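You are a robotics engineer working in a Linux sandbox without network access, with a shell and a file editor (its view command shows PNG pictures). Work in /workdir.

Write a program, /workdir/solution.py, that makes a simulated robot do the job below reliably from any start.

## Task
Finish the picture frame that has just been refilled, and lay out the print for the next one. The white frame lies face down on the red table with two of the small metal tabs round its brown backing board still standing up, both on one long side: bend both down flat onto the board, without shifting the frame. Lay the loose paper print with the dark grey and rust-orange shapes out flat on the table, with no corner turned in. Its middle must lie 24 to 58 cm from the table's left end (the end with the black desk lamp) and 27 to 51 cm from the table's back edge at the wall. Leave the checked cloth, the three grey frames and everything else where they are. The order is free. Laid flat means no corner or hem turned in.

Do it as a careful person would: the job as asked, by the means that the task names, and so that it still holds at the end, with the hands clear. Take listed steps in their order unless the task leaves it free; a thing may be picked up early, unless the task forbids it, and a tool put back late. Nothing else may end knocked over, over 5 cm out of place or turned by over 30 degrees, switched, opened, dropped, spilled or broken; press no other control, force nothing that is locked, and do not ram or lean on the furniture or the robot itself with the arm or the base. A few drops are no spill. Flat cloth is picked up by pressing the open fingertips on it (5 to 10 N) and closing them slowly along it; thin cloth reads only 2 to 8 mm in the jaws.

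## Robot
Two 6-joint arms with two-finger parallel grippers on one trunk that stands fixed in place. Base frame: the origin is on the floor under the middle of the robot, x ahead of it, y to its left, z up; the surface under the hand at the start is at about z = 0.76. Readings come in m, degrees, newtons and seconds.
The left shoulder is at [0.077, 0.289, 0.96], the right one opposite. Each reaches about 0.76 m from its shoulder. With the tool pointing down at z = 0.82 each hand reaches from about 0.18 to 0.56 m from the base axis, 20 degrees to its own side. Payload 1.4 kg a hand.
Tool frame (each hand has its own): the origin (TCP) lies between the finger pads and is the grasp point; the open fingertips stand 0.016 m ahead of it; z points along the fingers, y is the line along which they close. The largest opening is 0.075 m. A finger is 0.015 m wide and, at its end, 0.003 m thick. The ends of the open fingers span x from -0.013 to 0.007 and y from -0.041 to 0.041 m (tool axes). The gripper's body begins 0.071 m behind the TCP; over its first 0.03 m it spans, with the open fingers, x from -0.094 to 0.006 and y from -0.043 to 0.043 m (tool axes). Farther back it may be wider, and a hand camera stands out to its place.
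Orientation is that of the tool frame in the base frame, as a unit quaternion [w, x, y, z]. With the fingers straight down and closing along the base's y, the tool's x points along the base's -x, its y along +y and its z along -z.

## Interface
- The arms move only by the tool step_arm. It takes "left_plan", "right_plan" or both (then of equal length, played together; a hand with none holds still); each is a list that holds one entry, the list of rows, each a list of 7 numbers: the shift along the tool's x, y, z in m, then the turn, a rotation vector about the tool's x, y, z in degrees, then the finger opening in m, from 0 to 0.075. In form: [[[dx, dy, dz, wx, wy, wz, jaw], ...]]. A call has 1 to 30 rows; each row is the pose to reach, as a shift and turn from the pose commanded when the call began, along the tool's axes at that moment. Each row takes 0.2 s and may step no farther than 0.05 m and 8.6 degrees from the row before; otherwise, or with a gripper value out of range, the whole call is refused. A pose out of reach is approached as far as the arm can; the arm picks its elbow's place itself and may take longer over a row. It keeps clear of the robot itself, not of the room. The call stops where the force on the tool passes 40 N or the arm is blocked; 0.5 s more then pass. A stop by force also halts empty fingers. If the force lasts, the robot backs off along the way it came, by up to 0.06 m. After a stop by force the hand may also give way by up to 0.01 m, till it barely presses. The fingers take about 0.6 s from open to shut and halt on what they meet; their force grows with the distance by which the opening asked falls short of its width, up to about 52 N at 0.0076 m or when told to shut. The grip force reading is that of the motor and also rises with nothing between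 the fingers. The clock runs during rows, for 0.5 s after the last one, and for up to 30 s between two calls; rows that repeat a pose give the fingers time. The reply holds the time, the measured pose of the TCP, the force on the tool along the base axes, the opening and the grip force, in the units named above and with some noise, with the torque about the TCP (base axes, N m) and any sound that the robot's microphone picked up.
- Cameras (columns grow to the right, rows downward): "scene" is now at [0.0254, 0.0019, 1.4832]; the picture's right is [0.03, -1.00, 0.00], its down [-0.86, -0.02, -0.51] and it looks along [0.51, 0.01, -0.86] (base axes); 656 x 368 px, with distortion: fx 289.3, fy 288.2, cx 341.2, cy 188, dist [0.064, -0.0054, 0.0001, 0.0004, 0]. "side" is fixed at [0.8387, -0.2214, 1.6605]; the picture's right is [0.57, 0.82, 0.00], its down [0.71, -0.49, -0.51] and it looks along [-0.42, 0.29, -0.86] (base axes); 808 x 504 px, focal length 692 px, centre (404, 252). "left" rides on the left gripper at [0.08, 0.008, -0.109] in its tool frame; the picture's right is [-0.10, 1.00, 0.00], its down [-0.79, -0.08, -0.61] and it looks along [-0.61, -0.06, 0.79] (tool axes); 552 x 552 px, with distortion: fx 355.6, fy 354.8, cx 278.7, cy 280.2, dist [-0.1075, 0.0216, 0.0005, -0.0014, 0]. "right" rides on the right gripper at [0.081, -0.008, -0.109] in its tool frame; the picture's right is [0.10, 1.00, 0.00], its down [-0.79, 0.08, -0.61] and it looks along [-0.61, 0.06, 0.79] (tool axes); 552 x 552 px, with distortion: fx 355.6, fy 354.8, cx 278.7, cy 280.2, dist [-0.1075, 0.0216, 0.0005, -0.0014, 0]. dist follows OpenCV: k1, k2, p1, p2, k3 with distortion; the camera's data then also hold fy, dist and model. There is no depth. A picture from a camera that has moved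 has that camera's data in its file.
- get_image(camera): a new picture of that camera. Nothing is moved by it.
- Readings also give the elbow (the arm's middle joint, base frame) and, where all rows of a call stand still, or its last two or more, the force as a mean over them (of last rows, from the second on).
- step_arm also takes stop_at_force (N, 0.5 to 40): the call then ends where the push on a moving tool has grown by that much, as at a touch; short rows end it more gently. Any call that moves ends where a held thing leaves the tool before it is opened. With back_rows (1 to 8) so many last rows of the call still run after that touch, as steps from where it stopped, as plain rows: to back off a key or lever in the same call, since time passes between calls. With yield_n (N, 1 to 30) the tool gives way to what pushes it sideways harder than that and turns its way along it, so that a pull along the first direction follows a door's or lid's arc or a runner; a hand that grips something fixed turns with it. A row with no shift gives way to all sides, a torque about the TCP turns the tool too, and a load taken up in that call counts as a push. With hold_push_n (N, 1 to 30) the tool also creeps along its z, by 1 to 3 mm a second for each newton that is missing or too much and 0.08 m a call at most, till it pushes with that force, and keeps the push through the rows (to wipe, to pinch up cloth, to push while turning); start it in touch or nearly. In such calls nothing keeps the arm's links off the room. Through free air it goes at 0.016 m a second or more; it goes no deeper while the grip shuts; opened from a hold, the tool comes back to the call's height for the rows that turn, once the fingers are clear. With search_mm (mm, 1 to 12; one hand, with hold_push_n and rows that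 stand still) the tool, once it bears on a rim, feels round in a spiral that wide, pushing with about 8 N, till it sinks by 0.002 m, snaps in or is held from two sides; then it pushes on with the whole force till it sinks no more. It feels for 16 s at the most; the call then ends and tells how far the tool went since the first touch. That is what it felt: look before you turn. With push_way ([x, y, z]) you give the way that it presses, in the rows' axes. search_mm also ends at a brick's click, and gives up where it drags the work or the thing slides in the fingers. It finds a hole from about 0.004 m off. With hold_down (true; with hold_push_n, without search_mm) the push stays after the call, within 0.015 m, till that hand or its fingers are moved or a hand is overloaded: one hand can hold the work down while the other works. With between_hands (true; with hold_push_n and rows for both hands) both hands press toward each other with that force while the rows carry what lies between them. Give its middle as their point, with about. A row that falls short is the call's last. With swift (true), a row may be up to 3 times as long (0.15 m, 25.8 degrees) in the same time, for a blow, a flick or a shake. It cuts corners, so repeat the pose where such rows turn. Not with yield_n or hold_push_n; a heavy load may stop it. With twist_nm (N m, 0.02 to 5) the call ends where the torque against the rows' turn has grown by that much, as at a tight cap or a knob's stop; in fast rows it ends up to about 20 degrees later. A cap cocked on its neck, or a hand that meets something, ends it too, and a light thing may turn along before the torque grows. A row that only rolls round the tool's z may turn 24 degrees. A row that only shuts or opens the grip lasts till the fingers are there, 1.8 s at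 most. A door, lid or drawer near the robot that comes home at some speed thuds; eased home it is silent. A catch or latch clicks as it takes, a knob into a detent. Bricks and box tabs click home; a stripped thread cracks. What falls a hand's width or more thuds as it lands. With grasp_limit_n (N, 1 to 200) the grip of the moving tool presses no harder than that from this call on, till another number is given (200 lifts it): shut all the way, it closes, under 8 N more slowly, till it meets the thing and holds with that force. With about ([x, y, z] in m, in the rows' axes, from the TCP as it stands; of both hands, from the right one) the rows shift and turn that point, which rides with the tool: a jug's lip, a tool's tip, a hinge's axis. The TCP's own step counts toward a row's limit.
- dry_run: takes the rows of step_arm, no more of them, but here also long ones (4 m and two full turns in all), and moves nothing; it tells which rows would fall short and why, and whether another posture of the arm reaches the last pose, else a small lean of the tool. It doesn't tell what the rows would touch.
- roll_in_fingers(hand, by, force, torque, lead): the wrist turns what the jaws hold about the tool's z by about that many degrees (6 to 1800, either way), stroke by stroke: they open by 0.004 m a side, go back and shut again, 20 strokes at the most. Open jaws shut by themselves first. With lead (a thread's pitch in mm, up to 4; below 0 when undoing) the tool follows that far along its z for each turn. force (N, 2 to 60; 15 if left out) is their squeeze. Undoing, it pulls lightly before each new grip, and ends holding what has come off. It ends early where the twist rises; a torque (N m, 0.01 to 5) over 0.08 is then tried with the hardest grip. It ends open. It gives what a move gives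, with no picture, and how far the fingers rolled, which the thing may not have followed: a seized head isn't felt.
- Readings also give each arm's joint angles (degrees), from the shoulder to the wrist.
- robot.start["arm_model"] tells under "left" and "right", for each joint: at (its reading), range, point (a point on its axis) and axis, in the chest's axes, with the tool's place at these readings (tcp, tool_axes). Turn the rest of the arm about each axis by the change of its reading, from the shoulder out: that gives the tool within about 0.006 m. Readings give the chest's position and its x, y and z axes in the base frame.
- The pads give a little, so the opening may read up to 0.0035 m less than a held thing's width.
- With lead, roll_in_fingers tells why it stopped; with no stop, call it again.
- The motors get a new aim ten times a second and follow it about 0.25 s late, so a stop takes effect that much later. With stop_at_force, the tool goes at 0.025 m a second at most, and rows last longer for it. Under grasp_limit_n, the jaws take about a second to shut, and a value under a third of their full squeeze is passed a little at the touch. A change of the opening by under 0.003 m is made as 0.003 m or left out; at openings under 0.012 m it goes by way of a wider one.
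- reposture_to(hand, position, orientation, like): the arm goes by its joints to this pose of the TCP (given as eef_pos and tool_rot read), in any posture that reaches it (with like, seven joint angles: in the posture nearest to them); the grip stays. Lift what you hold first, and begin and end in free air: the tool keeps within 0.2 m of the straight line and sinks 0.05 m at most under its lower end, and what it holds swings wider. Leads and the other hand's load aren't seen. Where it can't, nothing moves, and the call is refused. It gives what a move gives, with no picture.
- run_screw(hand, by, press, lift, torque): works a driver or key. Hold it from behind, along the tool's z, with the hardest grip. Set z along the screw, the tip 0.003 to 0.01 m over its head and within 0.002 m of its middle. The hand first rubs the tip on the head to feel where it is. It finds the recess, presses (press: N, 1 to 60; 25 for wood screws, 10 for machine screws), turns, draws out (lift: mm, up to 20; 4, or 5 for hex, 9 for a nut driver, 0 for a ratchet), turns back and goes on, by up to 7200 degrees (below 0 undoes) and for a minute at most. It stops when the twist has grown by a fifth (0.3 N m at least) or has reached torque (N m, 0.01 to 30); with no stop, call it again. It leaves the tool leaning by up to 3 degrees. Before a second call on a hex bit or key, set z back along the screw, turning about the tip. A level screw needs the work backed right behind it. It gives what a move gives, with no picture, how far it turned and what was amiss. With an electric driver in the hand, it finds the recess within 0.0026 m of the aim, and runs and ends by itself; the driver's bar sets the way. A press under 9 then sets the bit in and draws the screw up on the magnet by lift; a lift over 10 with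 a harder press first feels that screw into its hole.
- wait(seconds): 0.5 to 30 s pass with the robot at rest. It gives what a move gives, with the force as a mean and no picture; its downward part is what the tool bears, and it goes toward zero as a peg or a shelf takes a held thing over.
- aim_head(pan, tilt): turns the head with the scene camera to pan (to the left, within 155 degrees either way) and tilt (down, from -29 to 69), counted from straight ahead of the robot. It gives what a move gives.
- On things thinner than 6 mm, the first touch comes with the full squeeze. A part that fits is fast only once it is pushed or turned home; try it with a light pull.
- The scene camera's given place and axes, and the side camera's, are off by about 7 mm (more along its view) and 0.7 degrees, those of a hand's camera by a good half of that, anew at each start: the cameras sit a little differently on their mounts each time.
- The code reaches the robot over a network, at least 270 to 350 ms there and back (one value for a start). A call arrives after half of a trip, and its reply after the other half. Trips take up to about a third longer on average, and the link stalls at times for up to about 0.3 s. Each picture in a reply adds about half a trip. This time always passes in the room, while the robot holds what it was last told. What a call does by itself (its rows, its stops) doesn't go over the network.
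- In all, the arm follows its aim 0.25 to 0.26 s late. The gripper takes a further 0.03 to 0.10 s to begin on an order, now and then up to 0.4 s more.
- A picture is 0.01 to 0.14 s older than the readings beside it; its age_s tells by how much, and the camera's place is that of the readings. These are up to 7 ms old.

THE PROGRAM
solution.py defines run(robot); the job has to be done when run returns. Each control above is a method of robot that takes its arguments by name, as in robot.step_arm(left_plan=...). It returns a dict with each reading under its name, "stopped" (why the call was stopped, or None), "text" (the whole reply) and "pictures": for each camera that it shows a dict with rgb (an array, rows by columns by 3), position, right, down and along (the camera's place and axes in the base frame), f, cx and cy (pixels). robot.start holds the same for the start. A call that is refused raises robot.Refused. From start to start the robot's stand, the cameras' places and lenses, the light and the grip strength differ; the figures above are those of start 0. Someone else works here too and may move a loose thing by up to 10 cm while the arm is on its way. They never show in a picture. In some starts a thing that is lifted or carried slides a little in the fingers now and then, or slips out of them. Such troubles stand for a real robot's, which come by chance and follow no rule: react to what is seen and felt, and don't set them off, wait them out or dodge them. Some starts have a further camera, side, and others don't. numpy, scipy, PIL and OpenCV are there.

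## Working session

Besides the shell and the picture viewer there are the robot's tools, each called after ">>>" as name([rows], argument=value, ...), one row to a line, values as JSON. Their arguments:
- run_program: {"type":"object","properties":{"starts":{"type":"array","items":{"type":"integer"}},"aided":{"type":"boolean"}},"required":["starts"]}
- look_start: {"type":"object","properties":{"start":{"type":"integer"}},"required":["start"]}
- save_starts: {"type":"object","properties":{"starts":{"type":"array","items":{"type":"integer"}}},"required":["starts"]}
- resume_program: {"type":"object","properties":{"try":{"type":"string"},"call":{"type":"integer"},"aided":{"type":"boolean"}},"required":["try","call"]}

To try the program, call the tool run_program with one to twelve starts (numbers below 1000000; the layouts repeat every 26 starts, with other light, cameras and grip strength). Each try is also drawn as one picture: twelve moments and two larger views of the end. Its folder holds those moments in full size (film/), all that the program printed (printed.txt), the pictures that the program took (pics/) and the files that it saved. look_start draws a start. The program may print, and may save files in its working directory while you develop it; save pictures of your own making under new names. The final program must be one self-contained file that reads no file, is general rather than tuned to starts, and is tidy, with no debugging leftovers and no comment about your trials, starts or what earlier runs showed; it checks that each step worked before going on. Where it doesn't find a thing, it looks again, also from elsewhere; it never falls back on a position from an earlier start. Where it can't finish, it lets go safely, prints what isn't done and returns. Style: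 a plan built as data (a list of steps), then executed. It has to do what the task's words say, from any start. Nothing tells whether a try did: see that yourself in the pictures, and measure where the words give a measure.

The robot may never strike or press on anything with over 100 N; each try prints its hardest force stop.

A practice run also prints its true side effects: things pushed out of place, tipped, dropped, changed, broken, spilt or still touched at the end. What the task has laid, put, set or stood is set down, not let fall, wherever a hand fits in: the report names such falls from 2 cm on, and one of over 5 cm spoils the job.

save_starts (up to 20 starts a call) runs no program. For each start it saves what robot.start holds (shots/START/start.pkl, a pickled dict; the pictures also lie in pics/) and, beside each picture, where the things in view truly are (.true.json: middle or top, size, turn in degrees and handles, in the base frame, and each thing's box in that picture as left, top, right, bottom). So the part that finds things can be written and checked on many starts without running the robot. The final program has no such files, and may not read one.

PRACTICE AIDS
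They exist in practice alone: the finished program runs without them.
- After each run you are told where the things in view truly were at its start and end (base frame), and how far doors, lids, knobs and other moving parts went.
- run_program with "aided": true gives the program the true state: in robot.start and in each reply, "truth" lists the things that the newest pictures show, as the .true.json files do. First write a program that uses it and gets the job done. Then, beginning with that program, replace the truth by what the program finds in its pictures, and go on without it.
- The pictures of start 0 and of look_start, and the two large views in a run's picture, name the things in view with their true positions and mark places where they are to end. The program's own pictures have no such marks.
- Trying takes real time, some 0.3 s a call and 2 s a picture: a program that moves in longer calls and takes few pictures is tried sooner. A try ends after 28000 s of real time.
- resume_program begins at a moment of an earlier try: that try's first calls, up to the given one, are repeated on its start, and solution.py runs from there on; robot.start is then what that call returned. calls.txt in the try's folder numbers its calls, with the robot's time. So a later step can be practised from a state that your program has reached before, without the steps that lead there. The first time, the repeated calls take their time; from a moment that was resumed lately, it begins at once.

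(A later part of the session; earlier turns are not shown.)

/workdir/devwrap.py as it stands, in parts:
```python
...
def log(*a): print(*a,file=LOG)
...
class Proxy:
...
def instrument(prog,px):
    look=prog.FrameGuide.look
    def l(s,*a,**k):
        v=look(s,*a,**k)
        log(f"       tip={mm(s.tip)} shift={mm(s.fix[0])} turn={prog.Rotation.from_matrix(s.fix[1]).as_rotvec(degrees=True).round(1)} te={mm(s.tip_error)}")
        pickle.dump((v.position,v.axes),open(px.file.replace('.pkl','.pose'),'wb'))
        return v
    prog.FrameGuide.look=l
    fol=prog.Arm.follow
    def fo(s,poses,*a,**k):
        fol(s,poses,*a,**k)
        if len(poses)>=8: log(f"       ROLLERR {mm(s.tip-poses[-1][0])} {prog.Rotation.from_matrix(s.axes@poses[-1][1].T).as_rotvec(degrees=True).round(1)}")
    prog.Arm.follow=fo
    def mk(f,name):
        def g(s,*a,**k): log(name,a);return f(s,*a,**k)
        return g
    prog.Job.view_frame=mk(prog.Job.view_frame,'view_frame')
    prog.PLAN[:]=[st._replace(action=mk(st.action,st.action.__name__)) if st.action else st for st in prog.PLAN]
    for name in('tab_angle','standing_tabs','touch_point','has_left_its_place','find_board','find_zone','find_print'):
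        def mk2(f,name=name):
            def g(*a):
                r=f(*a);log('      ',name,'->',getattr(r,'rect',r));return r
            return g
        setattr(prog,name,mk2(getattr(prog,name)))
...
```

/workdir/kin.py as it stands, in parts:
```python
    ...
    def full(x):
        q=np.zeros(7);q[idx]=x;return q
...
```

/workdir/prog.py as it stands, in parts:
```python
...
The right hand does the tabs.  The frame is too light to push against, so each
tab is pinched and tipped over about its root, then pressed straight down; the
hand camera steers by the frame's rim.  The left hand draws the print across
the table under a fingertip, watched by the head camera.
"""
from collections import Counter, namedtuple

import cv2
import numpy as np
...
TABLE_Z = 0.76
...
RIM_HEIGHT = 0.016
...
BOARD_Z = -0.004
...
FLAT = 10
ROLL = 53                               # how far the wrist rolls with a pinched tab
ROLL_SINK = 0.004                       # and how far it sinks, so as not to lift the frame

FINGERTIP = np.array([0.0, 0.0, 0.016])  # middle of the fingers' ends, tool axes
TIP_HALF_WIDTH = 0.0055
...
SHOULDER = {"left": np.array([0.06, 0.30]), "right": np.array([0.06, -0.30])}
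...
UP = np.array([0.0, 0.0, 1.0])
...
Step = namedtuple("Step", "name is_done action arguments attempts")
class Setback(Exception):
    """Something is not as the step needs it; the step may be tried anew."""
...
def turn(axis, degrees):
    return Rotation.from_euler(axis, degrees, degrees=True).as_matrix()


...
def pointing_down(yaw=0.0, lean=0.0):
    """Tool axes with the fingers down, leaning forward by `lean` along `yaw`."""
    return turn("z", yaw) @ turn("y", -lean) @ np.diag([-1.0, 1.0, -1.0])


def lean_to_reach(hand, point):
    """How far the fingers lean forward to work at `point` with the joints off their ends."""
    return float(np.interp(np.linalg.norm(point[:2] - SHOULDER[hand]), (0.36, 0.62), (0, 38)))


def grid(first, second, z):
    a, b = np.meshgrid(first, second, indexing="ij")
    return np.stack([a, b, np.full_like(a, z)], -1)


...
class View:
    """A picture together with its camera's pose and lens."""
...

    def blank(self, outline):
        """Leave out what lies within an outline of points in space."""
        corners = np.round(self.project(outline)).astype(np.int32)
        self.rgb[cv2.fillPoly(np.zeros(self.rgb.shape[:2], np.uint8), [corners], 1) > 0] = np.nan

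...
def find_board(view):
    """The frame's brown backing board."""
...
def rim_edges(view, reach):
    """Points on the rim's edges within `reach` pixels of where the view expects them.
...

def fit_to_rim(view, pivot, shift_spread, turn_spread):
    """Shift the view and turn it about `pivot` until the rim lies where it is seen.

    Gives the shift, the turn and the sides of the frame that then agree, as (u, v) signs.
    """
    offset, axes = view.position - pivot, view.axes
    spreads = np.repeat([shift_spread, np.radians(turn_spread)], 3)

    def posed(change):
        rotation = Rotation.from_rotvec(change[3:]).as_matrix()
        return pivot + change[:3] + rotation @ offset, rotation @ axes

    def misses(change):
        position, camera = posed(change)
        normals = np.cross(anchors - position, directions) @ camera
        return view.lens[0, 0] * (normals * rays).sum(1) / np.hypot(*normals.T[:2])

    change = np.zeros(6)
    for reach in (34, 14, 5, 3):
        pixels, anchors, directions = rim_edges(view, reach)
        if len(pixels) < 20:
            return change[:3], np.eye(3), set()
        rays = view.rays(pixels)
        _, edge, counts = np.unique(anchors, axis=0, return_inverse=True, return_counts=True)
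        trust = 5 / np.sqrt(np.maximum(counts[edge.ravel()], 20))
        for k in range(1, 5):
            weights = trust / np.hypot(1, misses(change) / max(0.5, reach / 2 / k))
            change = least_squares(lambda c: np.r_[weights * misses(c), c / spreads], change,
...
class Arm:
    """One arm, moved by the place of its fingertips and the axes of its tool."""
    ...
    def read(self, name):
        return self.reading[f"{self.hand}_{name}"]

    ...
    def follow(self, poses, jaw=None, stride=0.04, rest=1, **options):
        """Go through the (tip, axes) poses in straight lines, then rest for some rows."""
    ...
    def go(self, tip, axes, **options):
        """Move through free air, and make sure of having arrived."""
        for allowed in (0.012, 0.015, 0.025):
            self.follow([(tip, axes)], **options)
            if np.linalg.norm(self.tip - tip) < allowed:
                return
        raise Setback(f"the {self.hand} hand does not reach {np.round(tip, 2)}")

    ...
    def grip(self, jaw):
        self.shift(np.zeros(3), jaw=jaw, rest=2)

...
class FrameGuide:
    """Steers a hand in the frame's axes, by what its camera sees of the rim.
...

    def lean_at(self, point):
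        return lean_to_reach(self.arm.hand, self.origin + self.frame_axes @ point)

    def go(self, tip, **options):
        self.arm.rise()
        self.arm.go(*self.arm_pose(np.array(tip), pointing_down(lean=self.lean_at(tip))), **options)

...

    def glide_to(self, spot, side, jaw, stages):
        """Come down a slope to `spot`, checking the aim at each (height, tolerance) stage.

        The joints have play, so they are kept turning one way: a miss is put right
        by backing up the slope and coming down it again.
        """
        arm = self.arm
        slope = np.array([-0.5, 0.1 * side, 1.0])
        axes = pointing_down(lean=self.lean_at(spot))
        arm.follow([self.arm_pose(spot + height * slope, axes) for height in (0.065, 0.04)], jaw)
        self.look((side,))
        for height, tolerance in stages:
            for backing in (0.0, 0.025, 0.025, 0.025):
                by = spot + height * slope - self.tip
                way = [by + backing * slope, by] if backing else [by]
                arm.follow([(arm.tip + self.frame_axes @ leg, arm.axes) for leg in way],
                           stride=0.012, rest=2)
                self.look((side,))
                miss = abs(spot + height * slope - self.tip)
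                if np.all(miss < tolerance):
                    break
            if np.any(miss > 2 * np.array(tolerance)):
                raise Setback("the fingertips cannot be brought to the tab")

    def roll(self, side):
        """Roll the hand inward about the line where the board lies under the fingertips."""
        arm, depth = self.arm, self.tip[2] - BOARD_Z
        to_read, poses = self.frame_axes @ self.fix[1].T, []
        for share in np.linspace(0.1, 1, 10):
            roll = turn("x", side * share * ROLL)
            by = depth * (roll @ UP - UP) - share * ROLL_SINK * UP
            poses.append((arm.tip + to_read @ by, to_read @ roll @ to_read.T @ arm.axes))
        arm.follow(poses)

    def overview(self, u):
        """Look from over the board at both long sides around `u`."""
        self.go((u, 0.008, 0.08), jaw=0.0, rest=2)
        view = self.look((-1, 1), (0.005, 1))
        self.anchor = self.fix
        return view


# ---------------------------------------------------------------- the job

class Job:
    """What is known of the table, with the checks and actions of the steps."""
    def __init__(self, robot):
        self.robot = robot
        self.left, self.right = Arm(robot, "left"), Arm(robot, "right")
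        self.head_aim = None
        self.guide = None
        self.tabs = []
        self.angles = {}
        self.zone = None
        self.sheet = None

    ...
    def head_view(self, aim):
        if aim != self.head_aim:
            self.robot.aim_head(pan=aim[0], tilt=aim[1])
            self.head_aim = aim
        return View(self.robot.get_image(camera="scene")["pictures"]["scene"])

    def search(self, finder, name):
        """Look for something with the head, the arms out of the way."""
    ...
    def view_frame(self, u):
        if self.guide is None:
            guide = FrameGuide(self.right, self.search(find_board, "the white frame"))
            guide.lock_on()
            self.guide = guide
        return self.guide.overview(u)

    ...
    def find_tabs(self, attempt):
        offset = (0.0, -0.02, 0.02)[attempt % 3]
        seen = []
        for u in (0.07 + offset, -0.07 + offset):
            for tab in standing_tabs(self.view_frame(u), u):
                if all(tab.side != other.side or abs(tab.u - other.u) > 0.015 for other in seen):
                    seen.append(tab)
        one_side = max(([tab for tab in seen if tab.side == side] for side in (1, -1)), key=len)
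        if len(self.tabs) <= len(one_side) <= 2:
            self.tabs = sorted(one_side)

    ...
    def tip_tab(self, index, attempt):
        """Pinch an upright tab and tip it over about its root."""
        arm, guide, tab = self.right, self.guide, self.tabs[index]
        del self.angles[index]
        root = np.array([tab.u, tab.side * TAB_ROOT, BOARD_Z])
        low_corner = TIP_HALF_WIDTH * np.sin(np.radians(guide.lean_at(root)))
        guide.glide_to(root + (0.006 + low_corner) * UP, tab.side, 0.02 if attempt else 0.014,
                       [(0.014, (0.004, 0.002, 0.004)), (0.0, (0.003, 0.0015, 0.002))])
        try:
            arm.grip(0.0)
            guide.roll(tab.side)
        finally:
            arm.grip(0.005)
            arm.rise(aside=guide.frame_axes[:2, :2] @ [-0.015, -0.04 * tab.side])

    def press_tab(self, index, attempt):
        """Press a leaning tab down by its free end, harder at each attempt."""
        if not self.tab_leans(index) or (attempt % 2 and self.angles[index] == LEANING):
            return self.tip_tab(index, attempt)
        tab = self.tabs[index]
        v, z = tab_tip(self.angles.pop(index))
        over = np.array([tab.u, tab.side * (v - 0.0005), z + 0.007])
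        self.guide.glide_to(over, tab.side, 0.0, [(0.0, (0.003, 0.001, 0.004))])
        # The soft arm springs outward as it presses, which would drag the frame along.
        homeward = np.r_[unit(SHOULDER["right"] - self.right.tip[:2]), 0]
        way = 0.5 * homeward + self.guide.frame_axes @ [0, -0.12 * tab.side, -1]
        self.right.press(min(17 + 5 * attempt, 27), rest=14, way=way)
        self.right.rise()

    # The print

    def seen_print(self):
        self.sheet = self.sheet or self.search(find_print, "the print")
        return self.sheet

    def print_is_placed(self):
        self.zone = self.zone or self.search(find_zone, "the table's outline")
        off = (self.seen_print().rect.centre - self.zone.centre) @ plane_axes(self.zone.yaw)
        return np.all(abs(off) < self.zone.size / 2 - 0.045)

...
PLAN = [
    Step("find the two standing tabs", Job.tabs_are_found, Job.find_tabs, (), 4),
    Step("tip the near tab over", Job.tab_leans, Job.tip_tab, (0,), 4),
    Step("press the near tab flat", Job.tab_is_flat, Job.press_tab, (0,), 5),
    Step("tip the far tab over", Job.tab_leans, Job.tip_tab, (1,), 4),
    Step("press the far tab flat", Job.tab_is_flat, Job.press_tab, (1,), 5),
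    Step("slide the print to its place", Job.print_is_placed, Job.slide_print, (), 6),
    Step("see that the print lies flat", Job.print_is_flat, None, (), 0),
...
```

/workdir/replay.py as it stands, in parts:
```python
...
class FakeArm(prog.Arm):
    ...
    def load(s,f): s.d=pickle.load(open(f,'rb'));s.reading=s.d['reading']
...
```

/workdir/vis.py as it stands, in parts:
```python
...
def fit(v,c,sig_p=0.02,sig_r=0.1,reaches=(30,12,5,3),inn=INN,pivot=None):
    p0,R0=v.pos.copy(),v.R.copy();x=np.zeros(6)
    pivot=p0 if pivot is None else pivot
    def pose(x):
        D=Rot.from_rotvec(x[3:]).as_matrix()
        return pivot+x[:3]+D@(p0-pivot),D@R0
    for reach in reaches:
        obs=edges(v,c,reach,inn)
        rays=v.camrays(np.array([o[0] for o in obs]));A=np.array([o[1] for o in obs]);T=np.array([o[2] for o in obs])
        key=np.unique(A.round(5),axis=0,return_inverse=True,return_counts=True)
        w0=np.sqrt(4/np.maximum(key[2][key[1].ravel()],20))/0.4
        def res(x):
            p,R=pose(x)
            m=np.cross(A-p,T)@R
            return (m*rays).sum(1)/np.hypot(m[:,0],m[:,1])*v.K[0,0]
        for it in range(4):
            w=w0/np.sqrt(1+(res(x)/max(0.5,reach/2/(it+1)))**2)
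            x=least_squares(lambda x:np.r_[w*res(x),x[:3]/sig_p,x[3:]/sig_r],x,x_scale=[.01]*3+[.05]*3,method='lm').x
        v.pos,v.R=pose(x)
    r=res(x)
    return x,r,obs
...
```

View /workdir/v/a.png

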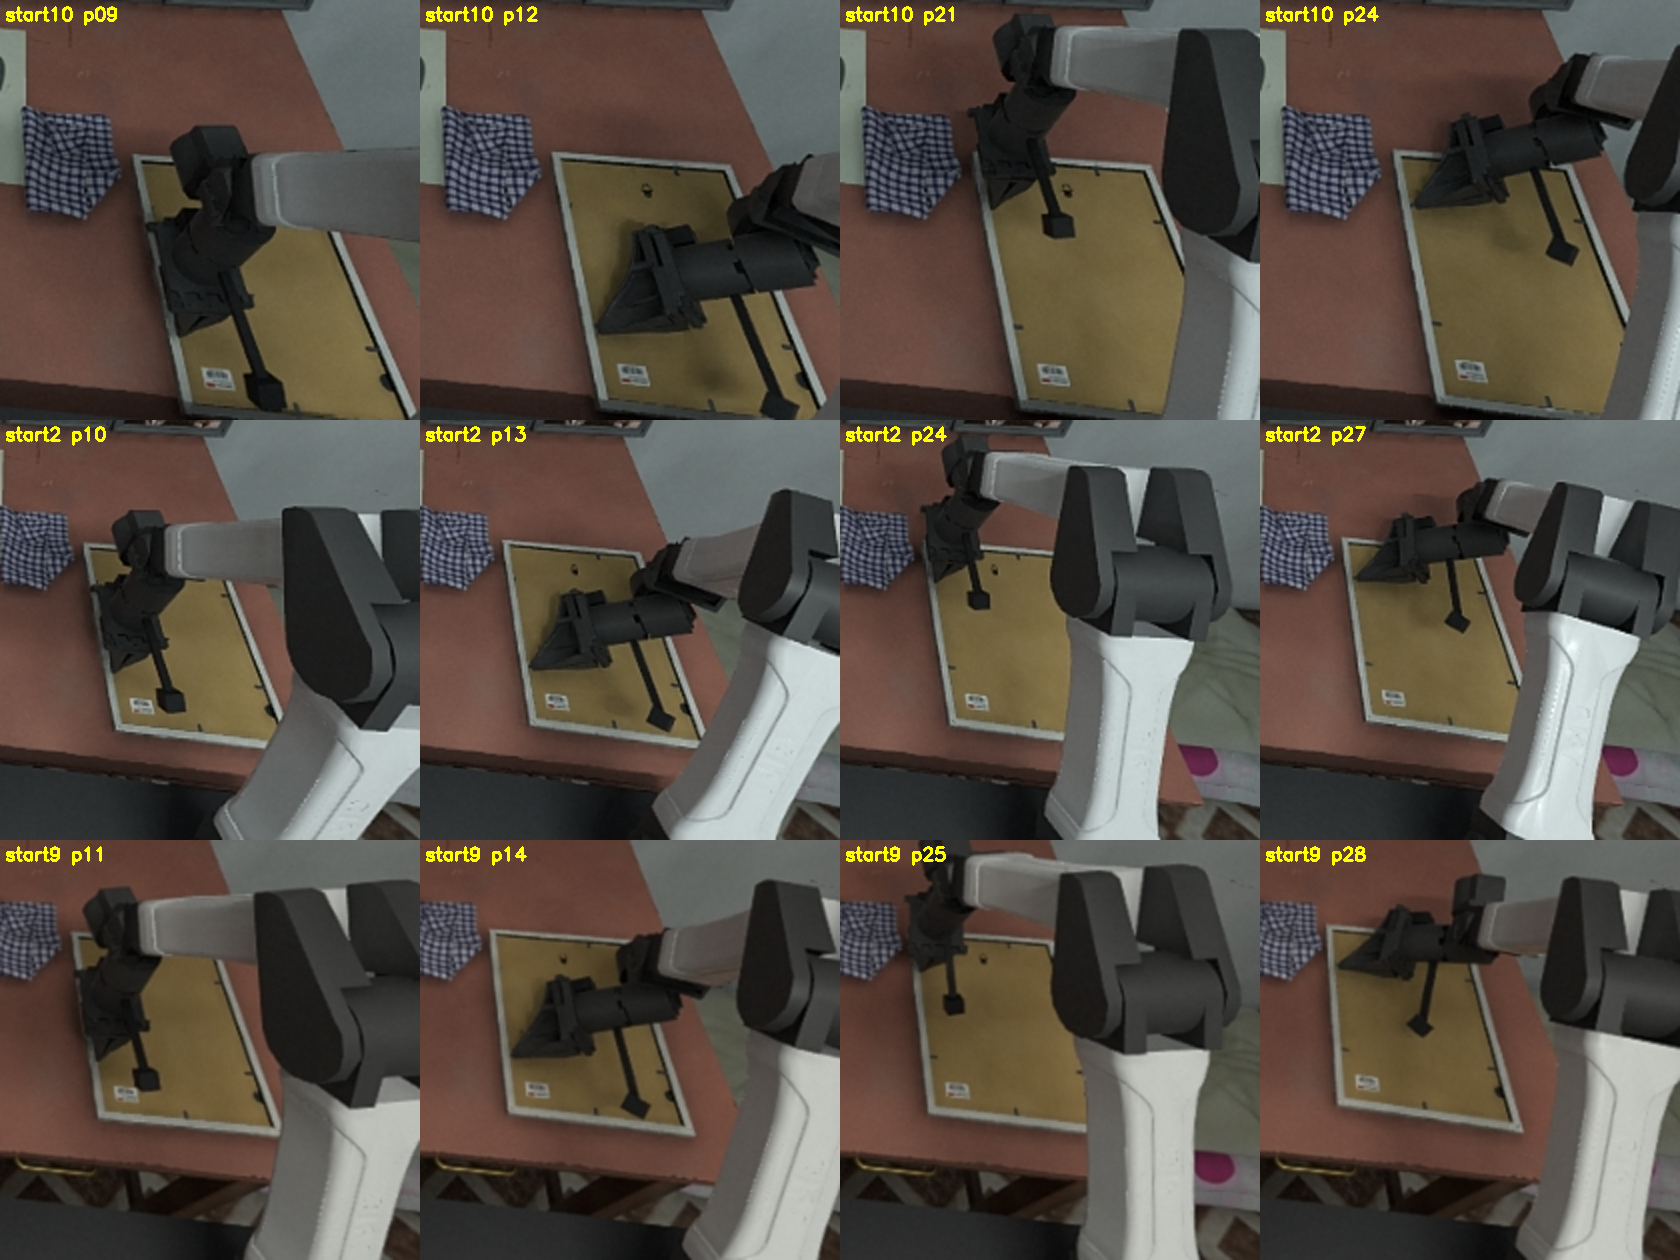

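```bash
cd /workdir && python - <<'E'
s=open('prog.py').read()
def rep(a,b,n=1):
    global s
    assert s.count(a)==n,(a,s.count(a))
    s=s.replace(a,b)
rep('''def fit_to_rim(view, pivot, shift_spread, turn_spread):''','''def fit_to_rim(view, pivot, shift_spread, turn_spread, reaches=(34, 14, 5, 3)):''')
rep('''    spreads = np.repeat([shift_spread, np.radians(turn_spread)], 3)
''','''    spreads = np.r_[np.ones(3) * shift_spread, np.ones(3) * np.radians(turn_spread)]
''')
rep("    for reach in (34, 14, 5, 3):\n","    for reach in reaches:\n")
open('prog.py','w').write(s)
E
cat > t9.py <<'E'
import prog,pickle,glob,numpy as np,sys,re,time
from prog import *
np.set_printoptions(precision=1,suppress=True)
R=eval(sys.argv[2]) if len(sys.argv)>2 else (7,4,2,1.5)
for d in sorted(glob.glob(f'runs/{sys.argv[1]}*')):
    fs=sorted(glob.glob(d+'/p*_scene.pkl'));print(d)
    for k,f in enumerate(fs):
        D=pickle.load(open(f,'rb'));v=View(D['pictures']['scene'])
        tr=[t for t in D.get('truth',[]) if t['name']=='white picture frame']
        tr=np.r_[np.array(tr[0]['centre'][:2])*1000,tr[0]['yaw']] if tr else np.full(3,np.nan)
        t=time.time()
        if k==0:
            b=find_board(v);A=turn('z',b.yaw);t0=tr
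            v.position=(v.position-np.r_[b.centre,TABLE_Z+RIM_HEIGHT])@A;v.axes=A.T@v.axes
            s,r,seen=fit_to_rim(v,np.zeros(3),0.01,1,R);pose=v.position,v.axes
            print(' ref',s*1000,Rotation.from_matrix(r).as_rotvec(degrees=True),len(seen))
        v.position,v.axes=pose
        s,r,seen=fit_to_rim(v,np.zeros(3),(0.02,0.02,1e-5),(1e-3,1e-3,5),R)
        px,an,_=rim_edges(v,1.5)
        print('  ',np.r_[-s[:2]*1000,-Rotation.from_matrix(r).as_rotvec(degrees=True)[2]],tr-t0,len(seen),len(px),f'{time.time()-t:.2f}s')
E
python t9.py 021
```

```text
runs/021_start10
 ref [ 3.6 -4.6 -4.8] [-0.1  0.6 -0.2] 4
   [-0.  0.  0.] [0. 0. 0.] 4 450 0.18s
   [ 0.2 -0.3  0.1] [0. 0. 0.] 4 266 0.05s
   [ 0.3 -0.4  0.1] [ 0. -1.  0.] 4 355 0.05s
   [ 0.8  0.1 -0.1] [1. 0. 0.] 4 343 0.06s
   [ 3.   2.1 -0.7] [ 3.  2. -1.] 3 347 0.06s
   [ 2.8  1.8 -0.8] [ 3.  2. -1.] 3 258 0.05s
   [ 3.4  1.  -1.1] [ 3.  1. -1.] 3 285 0.06s
   [ 3.4  1.  -1. ] [ 3.  1. -1.] 3 293 0.06s
   [ 5.6  2.3 -1.4] [ 5.  2. -1.] 4 300 0.06s
runs/021_start2
 ref [-3.4  4.  10.7] [-0.2  0.3 -0.3] 4
   [ 0. -0.  0.] [0. 0. 0.] 4 478 0.16s
   [-0.1  0.5 -0. ] [0. 0. 0.] 4 316 0.06s
   [ 0.3  0.2 -0.2] [0. 0. 0.] 4 391 0.06s
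   [ 1.7  2.  -0.7] [ 2.  2. -1.] 4 364 0.06s
   [ 3.9  3.5 -1.2] [ 4.  3. -1.] 4 376 0.06s
   [ 3.9  3.8 -1.1] [ 4.  4. -1.] 4 219 0.06s
   [ 4.1  3.5 -1.2] [ 4.  3. -1.] 4 323 0.06s
   [ 4.7  3.8 -1.3] [ 5.  4. -1.] 4 337 0.06s
   [ 7.4  6.4 -1.9] [ 8.  6. -2.] 4 323 0.06s
runs/021_start9
 ref [ 3.7 -4.6 -4. ] [ 0.6  0.7 -0.1] 4
   [-0.  0.  0.] [0. 0. 0.] 4 449 0.16s
   [ 0.2 -0.5  0. ] [ 0. -1.  0.] 3 302 0.06s
   [ 0.2 -0.5  0.1] [ 0. -1.  0.] 4 379 0.06s
   [ 0.8  2.2 -0.6] [ 1.  2. -1.] 4 344 0.06s
   [ 3.   7.3 -1.5] [ 3.  7. -2.] 4 340 0.06s
   [ 2.7  7.7 -1.2] [ 3.  7. -1.] 4 200 0.06s
   [ 2.9  7.6 -1.5] [ 3.  7. -1.] 4 410 0.06s
   [ 6.3 12.4 -2.8] [ 7. 12. -3.] 4 376 0.06s
   [ 9.  16.4 -3.2] [10. 16. -3.] 4 361 0.06s
```

```bash
cd /workdir
python - <<'E'
s=open('prog.py').read()
def rep(a,b,n=1):
    global s
    assert s.count(a)==n,(a,s.count(a))
    s=s.replace(a,b)
def cut(a,b,new):
    global s
    i=s.index(a);j=s.index(b,i);s=s[:i]+new+s[j:]
rep('''tab is pinched and tipped over about its root, then pressed straight down; the
hand camera steers by the frame's rim.  The left hand draws the print across
the table under a fingertip, watched by the head camera.
''','''tab is pinched and tipped over about its root, then pressed down; the hand
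camera steers by the frame's rim, and the head camera sees that the frame stays
put.  The left hand draws the print across the table under a fingertip.
''')
rep('''ROLL = 53                               # how far the wrist rolls with a pinched tab
ROLL_SINK = 0.004                       # and how far it sinks, so as not to lift the frame
''','''ROLLS = (14, 11, 10, 9, 9, 0, 0, 0)     # stages in which the wrist rolls with a pinched tab
SINK_PER_DEGREE = 0.00007               # keeps the rolling hand from lifting the frame
''')
cut("def lean_to_reach(","def grid(",'''def lean_to_reach(hand, point, less=0.0):
    """How far the fingers lean forward to work at `point` with the joints off their ends."""
    return float(np.clip(160 * (np.linalg.norm(point[:2] - SHOULDER[hand]) - 0.38) - less, 0, 38))


''')
rep('''    def blank(self, outline):''','''    def refer_to(self, origin, axes):
        """Count the camera's pose from another origin, along other axes."""
        self.position, self.axes = (self.position - origin) @ axes, axes.T @ self.axes

    def blank(self, outline):''')
cut("    def lean_at(self, point):","    def go(self, tip, **options):",'''    def lean_at(self, point, less=0.0):
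        misread = Rotation.from_matrix(self.anchor[1]).as_rotvec(degrees=True)[1]
        return lean_to_reach(self.arm.hand, self.origin + self.frame_axes @ point, less + misread)

''')
rep('''    def glide_to(self, spot, side, jaw, stages):''','''    def glide_to(self, spot, lean, jaw, stages):''')
rep('''        arm = self.arm
        slope = np.array([-0.5, 0.1 * side, 1.0])
        axes = pointing_down(lean=self.lean_at(spot))
''','''        arm, side, axes = self.arm, np.sign(spot[1]), pointing_down(lean=lean)
        slope = np.array([-0.5, 0.1 * side, 1.0])
''')
cut("    def roll(self, side):","    def overview(self, u):",'''    def roll(self, side, watch):
        """Roll a pinched tab inward about its root, undoing any drift of the frame on the way."""
        arm, to_read = self.arm, self.frame_axes @ self.fix[1].T
        root = np.r_[self.tip[:2], BOARD_Z]
        lever = self.tip - root
        for angle in ROLLS:
            drift, twist = watch.drift(root)
            if not angle and np.linalg.norm(drift) < 0.0015:
                break
            roll = turn("x", side * angle)
            by = roll @ lever - lever - angle * SINK_PER_DEGREE * UP - np.clip(drift, -0.005, 0.005)
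            lever, swing = roll @ lever, turn("z", -np.clip(twist, -1.5, 1.5)) @ roll
            arm.follow([(arm.tip + to_read @ by, to_read @ swing @ to_read.T @ arm.axes)])

''')
rep('''# ---------------------------------------------------------------- the job
''','''class FrameWatch:
    """Tells from the head camera how far the frame has come from where it was found."""

    REACHES = (7, 4, 2, 1.5)

    def __init__(self, head_view, board):
        self.head_view = head_view
        view = head_view()
        view.refer_to(np.r_[board.centre, TABLE_Z + RIM_HEIGHT], turn("z", board.yaw))
        fit_to_rim(view, np.zeros(3), 0.01, 1, self.REACHES)
        self.pose = view.position, view.axes

    def drift(self, point):
        """The shift of one point of the frame, in frame axes, and the frame's turn."""
        view = self.head_view()
        view.position, view.axes = self.pose
        shift, rotation, seen = fit_to_rim(view, point, (0.02, 0.02, 1e-5), (1e-3, 1e-3, 5), self.REACHES)
        if len(seen) < 2:
            raise Setback("the head camera has lost the frame")
        return -shift, -Rotation.from_matrix(rotation).as_rotvec(degrees=True)[2]


# ---------------------------------------------------------------- the job
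''')
rep('''        self.guide = None
        self.tabs = []
''','''        self.guide = None
        self.watch = None
        self.tabs = []
''')
rep('''            guide = FrameGuide(self.right, self.search(find_board, "the white frame"))
''','''            board = self.search(find_board, "the white frame")
            self.watch = FrameWatch(partial(self.head_view, self.head_aim), board)
            guide = FrameGuide(self.right, board)
''')
rep("from collections import Counter, namedtuple\n","from collections import Counter, namedtuple\nfrom functools import partial\n")
rep("self.tabs = sorted(one_side)","self.tabs = sorted(one_side, reverse=True)")
cut("        low_corner = TIP_HALF_WIDTH","        finally:",'''        lean, empty_grip = guide.lean_at(root), arm.read("grasp_force")
        spot = root + (0.006 + TIP_HALF_WIDTH * np.sin(np.radians(lean))) * UP
        guide.glide_to(spot, lean, 0.02 if attempt else 0.014,
                       [(0.014, (0.004, 0.002, 0.004)), (0.0, (0.003, 0.0015, 0.002))])
        try:
            arm.grip(0.0)
            if arm.read("grasp_force") > 1.1 * empty_grip:
                guide.roll(tab.side, self.watch)
''')
rep('''        self.guide.glide_to(over, tab.side, 0.0, [(0.0, (0.003, 0.001, 0.004))])
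''','''        self.guide.glide_to(over, self.guide.lean_at(over, less=11), 0.0, [(0.0, (0.003, 0.001, 0.004))])
''')
rep("way = 0.5 * homeward","way = 0.25 * homeward")
rep("min(17 + 5 * attempt, 27), rest=14","min(18 + 5 * attempt, 28), rest=14")
rep('''    # The print

''','''    def frame_is_in_place(self):
        if self.watch is None:
            return False
        drift, twist = self.watch.drift(np.zeros(3))
        return np.linalg.norm(drift) < 0.01 and abs(twist) < 3

    # The print

''')
cut('''    Step("tip the near tab over"''','''    Step("slide the print''','''    Step("tip the far tab over", Job.tab_leans, Job.tip_tab, (0,), 4),
    Step("press the far tab flat", Job.tab_is_flat, Job.press_tab, (0,), 5),
    Step("tip the near tab over", Job.tab_leans, Job.tip_tab, (1,), 4),
    Step("press the near tab flat", Job.tab_is_flat, Job.press_tab, (1,), 5),
    Step("see that the frame has kept its place", Job.frame_is_in_place, None, (), 0),
''')
open('prog.py','w').write(s)
d=open('devwrap.py').read()
i=d.index("    fol=prog.Arm.follow");j=d.index("    def mk(f,name):")
d=d[:i]+'''    dr=prog.FrameWatch.drift
    def drf(s,p):
        r=dr(s,p);log(f"       DRIFT ({r[0][0]*1000:.1f},{r[0][1]*1000:.1f},{r[1]:.1f})");return r
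    prog.FrameWatch.drift=drf
'''+d[j:]
open('devwrap.py','w').write(d)
E
cat > fr.py <<'E'
import sys,glob,re
for d in sorted(glob.glob(f'runs/{sys.argv[1]}*'),key=lambda s:int(s.split('start')[1])):
    out=[];last=None;sec='';tip='';looks=0;T=P='';G=0;te=False
    for l in open(d+'/log.txt'):
        if not l.startswith(' '):
            sec=l.split()[0]
            if sec in('tip_tab','press_tab','slide_print'): out.append('\n   '+sec[:5]);looks=0
        m=re.search(r'tip=\((.*?)\)',l)
        if m:
            tip=m[1];looks+=1
            if not te: out.append(re.search(r'turn=\[.*?\]',l)[0]);te=True
        if 'DRIFT' in l: out.append('d'+l.split()[1])
        if '!!' in l: out.append('!!'+l.split('!!')[1][:60])
        m=re.search(r' r t=.* n=(\d+) .*F=\[.*, (.*?)\] gap=(\S+) G=(\S+)',l)
        if m and sec=='tip_tab' and float(m[4])>5 and looks: out.append(f'{looks}x({tip}) G{m[4]}/{G}');looks=0
        if m and float(m[4])>5 and sec!='tip_tab': G=m[4]
        if m and sec=='press_tab' and 'hold' in l: out.append(f'{looks}x({tip}) F{m[2]}')
        m=re.search(r' l t=.*F=\[.*, (.*?)\] gap.*hold',l)
        if m: out.append('F'+m[1])
        m=re.search(r'fr=\[(.*?), (.*?)\],(\S+)',l)
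        if m:
            f=(round(float(m[1])*1000),round(float(m[2])*1000),round(float(m[3])))
            if last is None: f0=f
            last=f
        if 'right.pkl' in l: T=','.join(re.findall(r' ([lu]=\S+)',l))
        if 'scene.pkl' in l: P=' '.join(re.findall(r' ((?:pr|cl)=\[.*?\])',l))
        m=re.search(r'tab_angle -> (\S+)',l)
        if m and float(m[1])!=90: out.append(f'[{T} seen {float(m[1]):.0f}'+(' fr'+str(tuple(a-b for a,b in zip(last,f0))).replace(' ','') if last else '')+']')
        m=re.search(r'find_print -> Rect\(centre=array\((.*?)\)',l)
        if m and sec=='slide_print': out.append(P+' seen'+m[1])
    print(d[5:],' '.join(out),'\n  ',open(d+'/printed.txt').read().strip())
E
cat > solution.py <<'E'
import sys
sys.path.insert(0,'/workdir')
import devwrap
def patch(prog,px): del prog.PLAN[6:8]
def run(robot): devwrap.run(robot,patch)
E
python -c "import prog"
```

```text
(no output)
```

>>> run_program(starts=[9,8,14,2], aided=true)

```text
start 9: the program ran to its end; ended at 149 s after 112 calls; force stops 0; side effects: none; picture: runs/022_start9/film.png
truly, at the start (base frame, m): rust abstract print middle [0.711, 0.019, 0.761], its own corners [[0.567, 0.131, 0.761], [0.557, -0.079, 0.761], [0.854, -0.092, 0.761], [0.864, 0.118, 0.761]], 100% lying open; near left table part top [0.615, 0.32, 0.76], turned -90.0 degrees; white frame lower left tab middle [0.375, -0.234, 0.779], turned to 90.0 degrees (shut 0.0, open 92.0); white frame bottom tab middle [0.306, -0.34, 0.772], turned to -0.0 degrees (shut 0.0, open 92.0); white frame backing board middle [0.45, -0.34, 0.77], turned -90.0 degrees; white frame pane middle [0.45, -0.34, 0.768], turned -90.0 degrees; white picture frame middle [0.45, -0.34, 0.768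], turned -90.0 degrees; white frame lower right tab middle [0.375, -0.44, 0.772], turned to -0.0 degrees (shut 0.0, open 92.0); right table drawer middle [0.447, -0.183, 0.671], slid to 0.0 (shut 0.0, open 0.34); white frame upper right tab middle [0.525, -0.44, 0.772], turned to -0.0 degrees (shut 0.0, open 92.0); checked cloth middle [0.599, -0.132, 0.766], its own corners [[0.664, -0.178, 0.765], [0.681, -0.206, 0.763], [0.686, -0.2, 0.761], [0.602, -0.121, 0.77]], 26% lying open
truly, at the end (base frame, m): rust abstract print middle [0.711, 0.019, 0.761], its own corners [[0.567, 0.131, 0.761], [0.557, -0.079, 0.761], [0.854, -0.092, 0.761], [0.864, 0.118, 0.761]], 100% lying open; near left table part top [0.615, 0.32, 0.76], turned -90.0 degrees; white frame lower left tab middle [0.377, -0.24, 0.772], turned to -0.0 degrees (shut 0.0, open 92.0); white frame bottom tab middle [0.307, -0.34, 0.772], turned to -0.0 degrees (shut 0.0, open 92.0); white frame lower right tab middle [0.376, -0.441, 0.772], turned to -0.0 degrees (shut 0.0, open 92.0); white frame backing board middle [0.45, -0.341, 0.77], turned -90.0 degrees; white picture frame middle [0.451, -0.341, 0.768], turned -90.0 degrees; left table drawer middle [0.447, 0.39, 0.671], slid to 0.0 (shut 0.0, open 0.34); spray bottle middle [0.53, 0.65, 0.895], turned -80.0 degrees; dry-wipe marker middle [0.576, 0.546, 0.769], turned -108.0 degrees
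truly, parts that move: white frame lower left tab turns from 0 (shut) to 92 (open) degrees: 90 at the start, -0 to 90 on the way, -0 at the end; white frame bottom tab turns from 0 (shut) to 92 (open) degrees: -0 at the start, -0 to -0 on the way, -0 at the end; white frame lower right tab turns from 0 (shut) to 92 (open) degrees: -0 at the start, -0 to -0 on the way, -0 at the end; right table drawer slides from 0 (shut) to 340 (open) mm: 0 at the start, 0 to 0 on the way, 0 at the end; white frame upper right tab turns from 0 (shut) to 92 (open) degrees: -0 at the start, -0 to -0 on the way, -0 at the end; left table drawer slides from 0 (shut) to 340 (open) mm: 0 at the start, 0 to 0 on the way, 0 at the end; spray bottle trigger turns from 0 (shut) to 20 (open) degrees: -0 at the start, -0 to -0 on the way, -0 at the end; white frame top tab turns from 0 (shut) to 92 (open) degrees: -0 at the start, -0 to -0 on the way, -0 at the end
Done.

start 8: the program ran to its end; ended at 117 s after 88 calls; force stops 0; side effects: none; picture: runs/022_start8/film.png
truly, at the start (base frame, m): rust abstract print middle [0.661, -0.031, 0.761], its own corners [[0.517, 0.081, 0.761], [0.507, -0.129, 0.761], [0.804, -0.142, 0.761], [0.814, 0.068, 0.761]], 100% lying open; near left table part top [0.565, 0.27, 0.76], turned -90.0 degrees; white frame bottom tab middle [0.256, -0.39, 0.772], turned to -0.0 degrees (shut 0.0, open 92.0); white frame backing board middle [0.4, -0.39, 0.77], turned -90.0 degrees; white picture frame middle [0.4, -0.39, 0.768], turned -90.0 degrees; right table drawer middle [0.397, -0.233, 0.671], slid to 0.0 (shut 0.0, open 0.34); checked cloth middle [0.549, -0.182, 0.766], its own corners [[0.614, -0.228, 0.765], [0.631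, -0.256, 0.763], [0.636, -0.25, 0.761], [0.552, -0.171, 0.77]], 26% lying open; white frame hanger ring middle [0.517, -0.39, 0.773], turned to -0.0 degrees (shut 0.0, open 165.0)
truly, at the end (base frame, m): rust abstract print middle [0.661, -0.031, 0.761], its own corners [[0.517, 0.081, 0.761], [0.507, -0.129, 0.761], [0.804, -0.142, 0.761], [0.814, 0.068, 0.761]], 100% lying open; near left table part top [0.565, 0.27, 0.76], turned -90.0 degrees; white frame upper left tab middle [0.475, -0.291, 0.772], turned to -0.0 degrees (shut 0.0, open 92.0); white frame lower left tab middle [0.325, -0.289, 0.772], turned to -0.0 degrees (shut 0.0, open 92.0); white frame bottom tab middle [0.254, -0.388, 0.772], turned to -0.0 degrees (shut 0.0, open 92.0); white frame lower right tab middle [0.322, -0.49, 0.772], turned to -0.0 degrees (shut 0.0, open 92.0); white frame backing board middle [0.398, -0.389, 0.77], turned -91.0 degrees; white frame pane middle [0.399, -0.39, 0.768], turned -91.0 degrees; white picture frame middle [0.399, -0.39, 0.768], turned -91.0 degrees; spray bottle middle [0.48, 0.6, 0.895], turned -80.0 degrees; white frame hanger ring middle [0.515, -0.391, 0.773], turned to -0.0 degrees (shut 0.0, open 165.0); dry-wipe marker middle [0.526, 0.496, 0.769], turned -108.0 degrees; marker cap middle [0.575, 0.48, 0.769], turned -108.0 degrees; right table drawer middle [0.397, -0.233, 0.671], slid to 0.0 (shut 0.0, open 0.34)
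truly, parts that move: white frame bottom tab turns from 0 (shut) to 92 (open) degrees: -0 at the start, -0 to -0 on the way, -0 at the end; right table drawer slides from 0 (shut) to 340 (open) mm: 0 at the start, 0 to 0 on the way, 0 at the end; white frame hanger ring turns from 0 (shut) to 165 (open) degrees: -0 at the start, -0 to -0 on the way, -0 at the end; spray bottle trigger turns from 0 (shut) to 20 (open) degrees: -0 at the start, -0 to -0 on the way, -0 at the end; white frame upper right tab turns from 0 (shut) to 92 (open) degrees: -0 at the start, -0 to -0 on the way, -0 at the end; white frame lower left tab turns from 0 (shut) to 92 (open) degrees: 90 at the start, -0 to 90 on the way, -0 at the end; white frame lower right tab turns from 0 (shut) to 92 (open) degrees: -0 at the start, -0 to -0 on the way, -0 at the end; white frame top tab turns from 0 (shut) to 92 (open) degrees: -0 at the start, -0 to -0 on the way, -0 at the end
Done.

start 14: the program ran to its end; ended at 123 s after 96 calls; force stops 0; side effects: none; picture: runs/022_start14/film.png
truly, at the start (base frame, m): rust abstract print middle [0.661, -0.031, 0.761], its own corners [[0.517, 0.081, 0.761], [0.507, -0.129, 0.761], [0.804, -0.142, 0.761], [0.814, 0.068, 0.761]], 100% lying open; near left table part top [0.565, 0.27, 0.76], turned -90.0 degrees; white frame upper left tab middle [0.475, -0.284, 0.779], turned to 90.0 degrees (shut 0.0, open 92.0); white frame bottom tab middle [0.256, -0.39, 0.772], turned to -0.0 degrees (shut 0.0, open 92.0); white frame backing board middle [0.4, -0.39, 0.77], turned -90.0 degrees; white frame pane middle [0.4, -0.39, 0.768], turned -90.0 degrees; white picture frame middle [0.4, -0.39, 0.768], turned -90.0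 degrees; right table drawer middle [0.397, -0.233, 0.671], slid to 0.0 (shut 0.0, open 0.34); checked cloth middle [0.549, -0.182, 0.766], its own corners [[0.614, -0.228, 0.765], [0.631, -0.256, 0.763], [0.636, -0.25, 0.761], [0.552, -0.171, 0.77]], 26% lying open; white frame hanger ring middle [0.517, -0.39, 0.773], turned to -0.0 degrees (shut 0.0, open 165.0); white frame lower right tab middle [0.325, -0.49, 0.772], turned to -0.0 degrees (shut 0.0, open 92.0); white frame upper right tab middle [0.475, -0.49, 0.772], turned to -0.0 degrees (shut 0.0, open 92.0)
truly, at the end (base frame, m): rust abstract print middle [0.661, -0.031, 0.761], its own corners [[0.517, 0.081, 0.761], [0.507, -0.129, 0.761], [0.804, -0.142, 0.761], [0.814, 0.068, 0.761]], 100% lying open; near left table part top [0.565, 0.27, 0.76], turned -90.0 degrees; white frame upper left tab middle [0.472, -0.289, 0.772], turned to -0.0 degrees (shut 0.0, open 92.0); white frame lower left tab middle [0.322, -0.29, 0.772], turned to -0.0 degrees (shut 0.0, open 92.0); white frame bottom tab middle [0.254, -0.39, 0.772], turned to -0.0 degrees (shut 0.0, open 92.0); white frame lower right tab middle [0.323, -0.49, 0.772], turned to -0.0 degrees (shut 0.0, open 92.0); white frame backing board middle [0.397, -0.39, 0.77], turned -89.0 degrees; white frame pane middle [0.398, -0.39, 0.768], turned -90.0 degrees; white picture frame middle [0.398, -0.389, 0.768], turned -90.0 degrees; white frame upper right tab middle [0.473, -0.489, 0.772], turned to -0.0 degrees (shut 0.0, open 92.0); white frame hanger ring middle [0.514, -0.389, 0.773], turned to -0.0 degrees (shut 0.0, open 165.0); spray bottle middle [0.48, 0.6, 0.895], turned -80.0 degrees; dry-wipe marker middle [0.526, 0.496, 0.769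], turned -108.0 degrees; right table drawer middle [0.397, -0.233, 0.671], slid to 0.0 (shut 0.0, open 0.34); marker cap middle [0.575, 0.48, 0.769], turned -108.0 degrees
truly, parts that move: white frame upper left tab turns from 0 (shut) to 92 (open) degrees: 90 at the start, -0 to 90 on the way, -0 at the end; white frame bottom tab turns from 0 (shut) to 92 (open) degrees: -0 at the start, -0 to -0 on the way, -0 at the end; right table drawer slides from 0 (shut) to 340 (open) mm: 0 at the start, 0 to 0 on the way, 0 at the end; white frame hanger ring turns from 0 (shut) to 165 (open) degrees: -0 at the start, -0 to -0 on the way, -0 at the end; white frame lower right tab turns from 0 (shut) to 92 (open) degrees: -0 at the start, -0 to -0 on the way, -0 at the end; white frame upper right tab turns from 0 (shut) to 92 (open) degrees: -0 at the start, -0 to -0 on the way, -0 at the end; spray bottle trigger turns from 0 (shut) to 20 (open) degrees: -0 at the start, -0 to -0 on the way, -0 at the end; white frame lower left tab turns from 0 (shut) to 92 (open) degrees: 90 at the start, -0 to 90 on the way, -0 at the end
Done.

start 2: the program ran to its end; ended at 127 s after 97 calls; force stops 0; side effects: none; picture: runs/022_start2/film.png
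truly, at the start (base frame, m): rust abstract print middle [0.661, -0.031, 0.761], its own corners [[0.517, 0.081, 0.761], [0.507, -0.129, 0.761], [0.804, -0.142, 0.761], [0.814, 0.068, 0.761]], 100% lying open; near left table part top [0.565, 0.27, 0.76], turned -90.0 degrees; white frame upper left tab middle [0.475, -0.284, 0.779], turned to 90.0 degrees (shut 0.0, open 92.0); white frame backing board middle [0.4, -0.39, 0.77], turned -90.0 degrees; white frame pane middle [0.4, -0.39, 0.768], turned -90.0 degrees; white picture frame middle [0.4, -0.39, 0.768], turned -90.0 degrees; white frame bottom tab middle [0.256, -0.39, 0.772], turned to -0.0 degrees (shut 0.0, open 92.0); white frame lower right tab middle [0.325, -0.49, 0.772], turned to -0.0 degrees (shut 0.0, open 92.0); white frame upper right tab middle [0.475, -0.49, 0.772], turned to -0.0 degrees (shut 0.0, open 92.0); checked cloth middle [0.549, -0.182, 0.766], its own corners [[0.614, -0.228, 0.765], [0.631, -0.256, 0.763], [0.636, -0.25, 0.761], [0.552, -0.171, 0.77]], 26% lying open; right table drawer middle [0.397, -0.233, 0.671], slid to 0.0 (shut 0.0, open 0.34)
truly, at the end (base frame, m): rust abstract print middle [0.661, -0.031, 0.761], its own corners [[0.517, 0.081, 0.761], [0.507, -0.129, 0.761], [0.804, -0.142, 0.761], [0.814, 0.068, 0.761]], 100% lying open; near left table part top [0.565, 0.27, 0.76], turned -90.0 degrees; white frame upper left tab middle [0.476, -0.29, 0.772], turned to -0.0 degrees (shut 0.0, open 92.0); white frame lower left tab middle [0.326, -0.291, 0.772], turned to -0.0 degrees (shut 0.0, open 92.0); white frame bottom tab middle [0.257, -0.391, 0.772], turned to -0.0 degrees (shut 0.0, open 92.0); white frame lower right tab middle [0.327, -0.491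, 0.772], turned to -0.0 degrees (shut 0.0, open 92.0); white frame backing board middle [0.401, -0.391, 0.77], turned -90.0 degrees; white frame pane middle [0.401, -0.391, 0.768], turned -90.0 degrees; white picture frame middle [0.401, -0.391, 0.768], turned -90.0 degrees; spray bottle middle [0.48, 0.6, 0.895], turned -80.0 degrees; dry-wipe marker middle [0.526, 0.496, 0.769], turned -108.0 degrees; marker cap middle [0.575, 0.48, 0.769], turned -108.0 degrees; right table drawer middle [0.397, -0.233, 0.671], slid to 0.0 (shut 0.0, open 0.34)
truly, parts that move: white frame upper left tab turns from 0 (shut) to 92 (open) degrees: 90 at the start, -0 to 90 on the way, -0 at the end; white frame bottom tab turns from 0 (shut) to 92 (open) degrees: -0 at the start, -0 to -0 on the way, -0 at the end; white frame lower right tab turns from 0 (shut) to 92 (open) degrees: -0 at the start, -0 to -0 on the way, -0 at the end; white frame upper right tab turns from 0 (shut) to 92 (open) degrees: -0 at the start, -0 to -0 on the way, -0 at the end; right table drawer slides from 0 (shut) to 340 (open) mm: 0 at the start, 0 to 0 on the way, 0 at the end; spray bottle trigger turns from 0 (shut) to 20 (open) degrees: -0 at the start, -0 to -0 on the way, -0 at the end; white frame lower left tab turns from 0 (shut) to 92 (open) degrees: 90 at the start, -0 to 90 on the way, -0 at the end; white frame top tab turns from 0 (shut) to 92 (open) degrees: -0 at the start, -0 to -0 on the way, -0 at the end
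Done.
```

```bash
cd /workdir && python fr.py 022
```

```text
022_start2 turn=[ 0.2  2.4 -1.6] 
   tip_t 3x(75.3 107.6 2.4) G50.4/42.2 d(0.0,0.4,0.1) d(1.1,-0.7,-0.1) d(1.9,-1.6,-0.4) d(1.9,-1.4,-0.4) d(1.9,-1.3,-0.3) d(2.0,1.6,-0.1) d(2.0,1.7,-0.1) d(2.0,1.7,-0.1) [u=38.6 seen 38 fr(1,2,0)] 
   press 3x(75.5 97.1 11.3) F17.5 [u=-0.0 seen 1 fr(1,2,0)] 
   tip_t 5x(-74.1 106.2 3.8) G49.4/42.1 d(1.3,1.5,0.1) d(1.5,1.3,0.0) d(1.6,1.3,-0.0) d(1.7,1.3,-0.0) d(1.7,1.3,0.0) d(1.7,1.3,0.0) d(1.7,1.2,0.0) d(1.1,-0.7,0.2) [l=37.2,u=-0.0 seen 40 fr(1,-1,0)] 
   press 3x(-76.5 96.6 10.1) F20.2 [l=-0.0,u=-0.0 seen 1 fr(1,-1,0)] d(1.4,-0.6,0.1) 
   Done.
022_start8 turn=[ 0.5 -7.9 -4.9] 
   tip_t 3x(74.3 106.1 3.8) G50.5/40.5 d(0.2,-0.4,-0.0) d(0.4,-0.7,-0.1) d(0.2,-3.1,-0.4) d(0.2,-3.2,-0.4) d(0.1,-3.1,-0.4) d(0.1,-3.1,-0.4) d(0.0,-3.1,-0.4) d(0.1,-2.8,-0.4) [u=38.8 seen 40 fr(-1,-1,0)] 
   press 2x(73.5 96.4 9.0) F16.8 [u=-0.0 seen 3 fr(-1,-1,0)] 
   tip_t 3x(-75.7 106.1 2.7) G48.9/40.7 d(-1.0,-1.6,-0.0) d(-0.4,-3.6,-0.0) d(-0.3,-3.6,-0.1) d(-0.3,-3.6,-0.1) d(-0.0,-2.3,-0.3) d(0.4,0.8,-0.9) [l=40.6,u=-0.0 seen 41 fr(-1,0,-1)] 
   press 3x(-75.9 97.0 10.1) F19.2 [l=-0.0,u=-0.0 seen 3 fr(-1,0,-1)] d(-1.2,-0.2,-0.9) 
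   Done.
022_start9 turn=[-0.2  4.6  2.1] 
   tip_t 3x(74.2 106.2 3.0) G46.9/35.7 d(-0.3,-0.1,0.1) d(0.8,-0.5,-0.2) d(1.7,-0.5,-0.3) d(2.9,0.3,-0.5) d(4.1,1.9,-0.6) d(4.0,2.5,-0.5) d(4.0,2.5,-0.5) d(2.0,2.9,-0.1) [l=90.0,u=40.4 seen 40 fr(0,2,0)] 
   press 3x(74.3 96.7 10.3) F16.3 [l=90.0,u=40.4 seen 40 fr(0,2,0)] 
   press 4x(74.9 97.8 10.0) F19.0 [l=90.0,u=-0.0 seen 3 fr(0,2,0)] 
   tip_t 5x(-73.6 106.9 2.2) G47.5/38.7 d(-0.1,2.2,0.2) d(-0.1,2.1,0.2) d(0.1,2.0,0.2) d(0.2,2.0,0.2) d(1.2,3.1,-0.0) d(2.2,3.8,-0.2) d(2.0,2.9,-0.1) d(1.8,-0.1,-0.1) [l=37.7,u=-0.0 seen 40 fr(2,-1,0)] 
   press 3x(-75.6 97.4 10.4) F18.6 [l=-0.0,u=-0.0 seen 1 fr(1,-1,0)] d(1.5,-0.3,-0.0) 
   Done.
022_start14 turn=[-0.3  2.6 -4.6] 
   tip_t 3x(73.9 107.4 2.4) G49.9/39.0 d(0.3,-0.5,-0.1) d(0.3,-0.4,-0.1) d(0.5,-0.2,-0.1) d(0.7,-0.1,-0.1) d(1.9,-0.2,-0.3) d(2.0,-0.2,-0.3) d(1.9,-0.2,-0.3) d(1.9,-0.1,-0.3) !!right hand out of reach, approached as far as the arm can: r !!right hand out of reach, approached as far as the arm can: r [u=39.6 seen 42 fr(0,2,0)] 
   press 2x(74.3 97.9 11.5) F17.5 [u=-0.0 seen 5 fr(-1,2,0)] 
   tip_t 4x(-75.4 107.8 1.8) G50.2/40.9 d(-0.5,2.3,0.0) d(-0.6,2.1,0.0) d(1.0,1.5,-0.3) d(3.1,-0.6,-0.3) d(3.1,-0.6,-0.3) d(3.1,-0.6,-0.3) d(2.7,-0.7,-0.2) d(-0.3,1.0,-0.0) [l=38.9,u=-0.0 seen 42 fr(-2,1,0)] 
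   press 4x(-75.3 96.6 11.4) F20.8 [l=-0.0,u=-0.0 seen 3 fr(-2,1,0)] d(-1.9,0.6,0.3) 
   Done.
```

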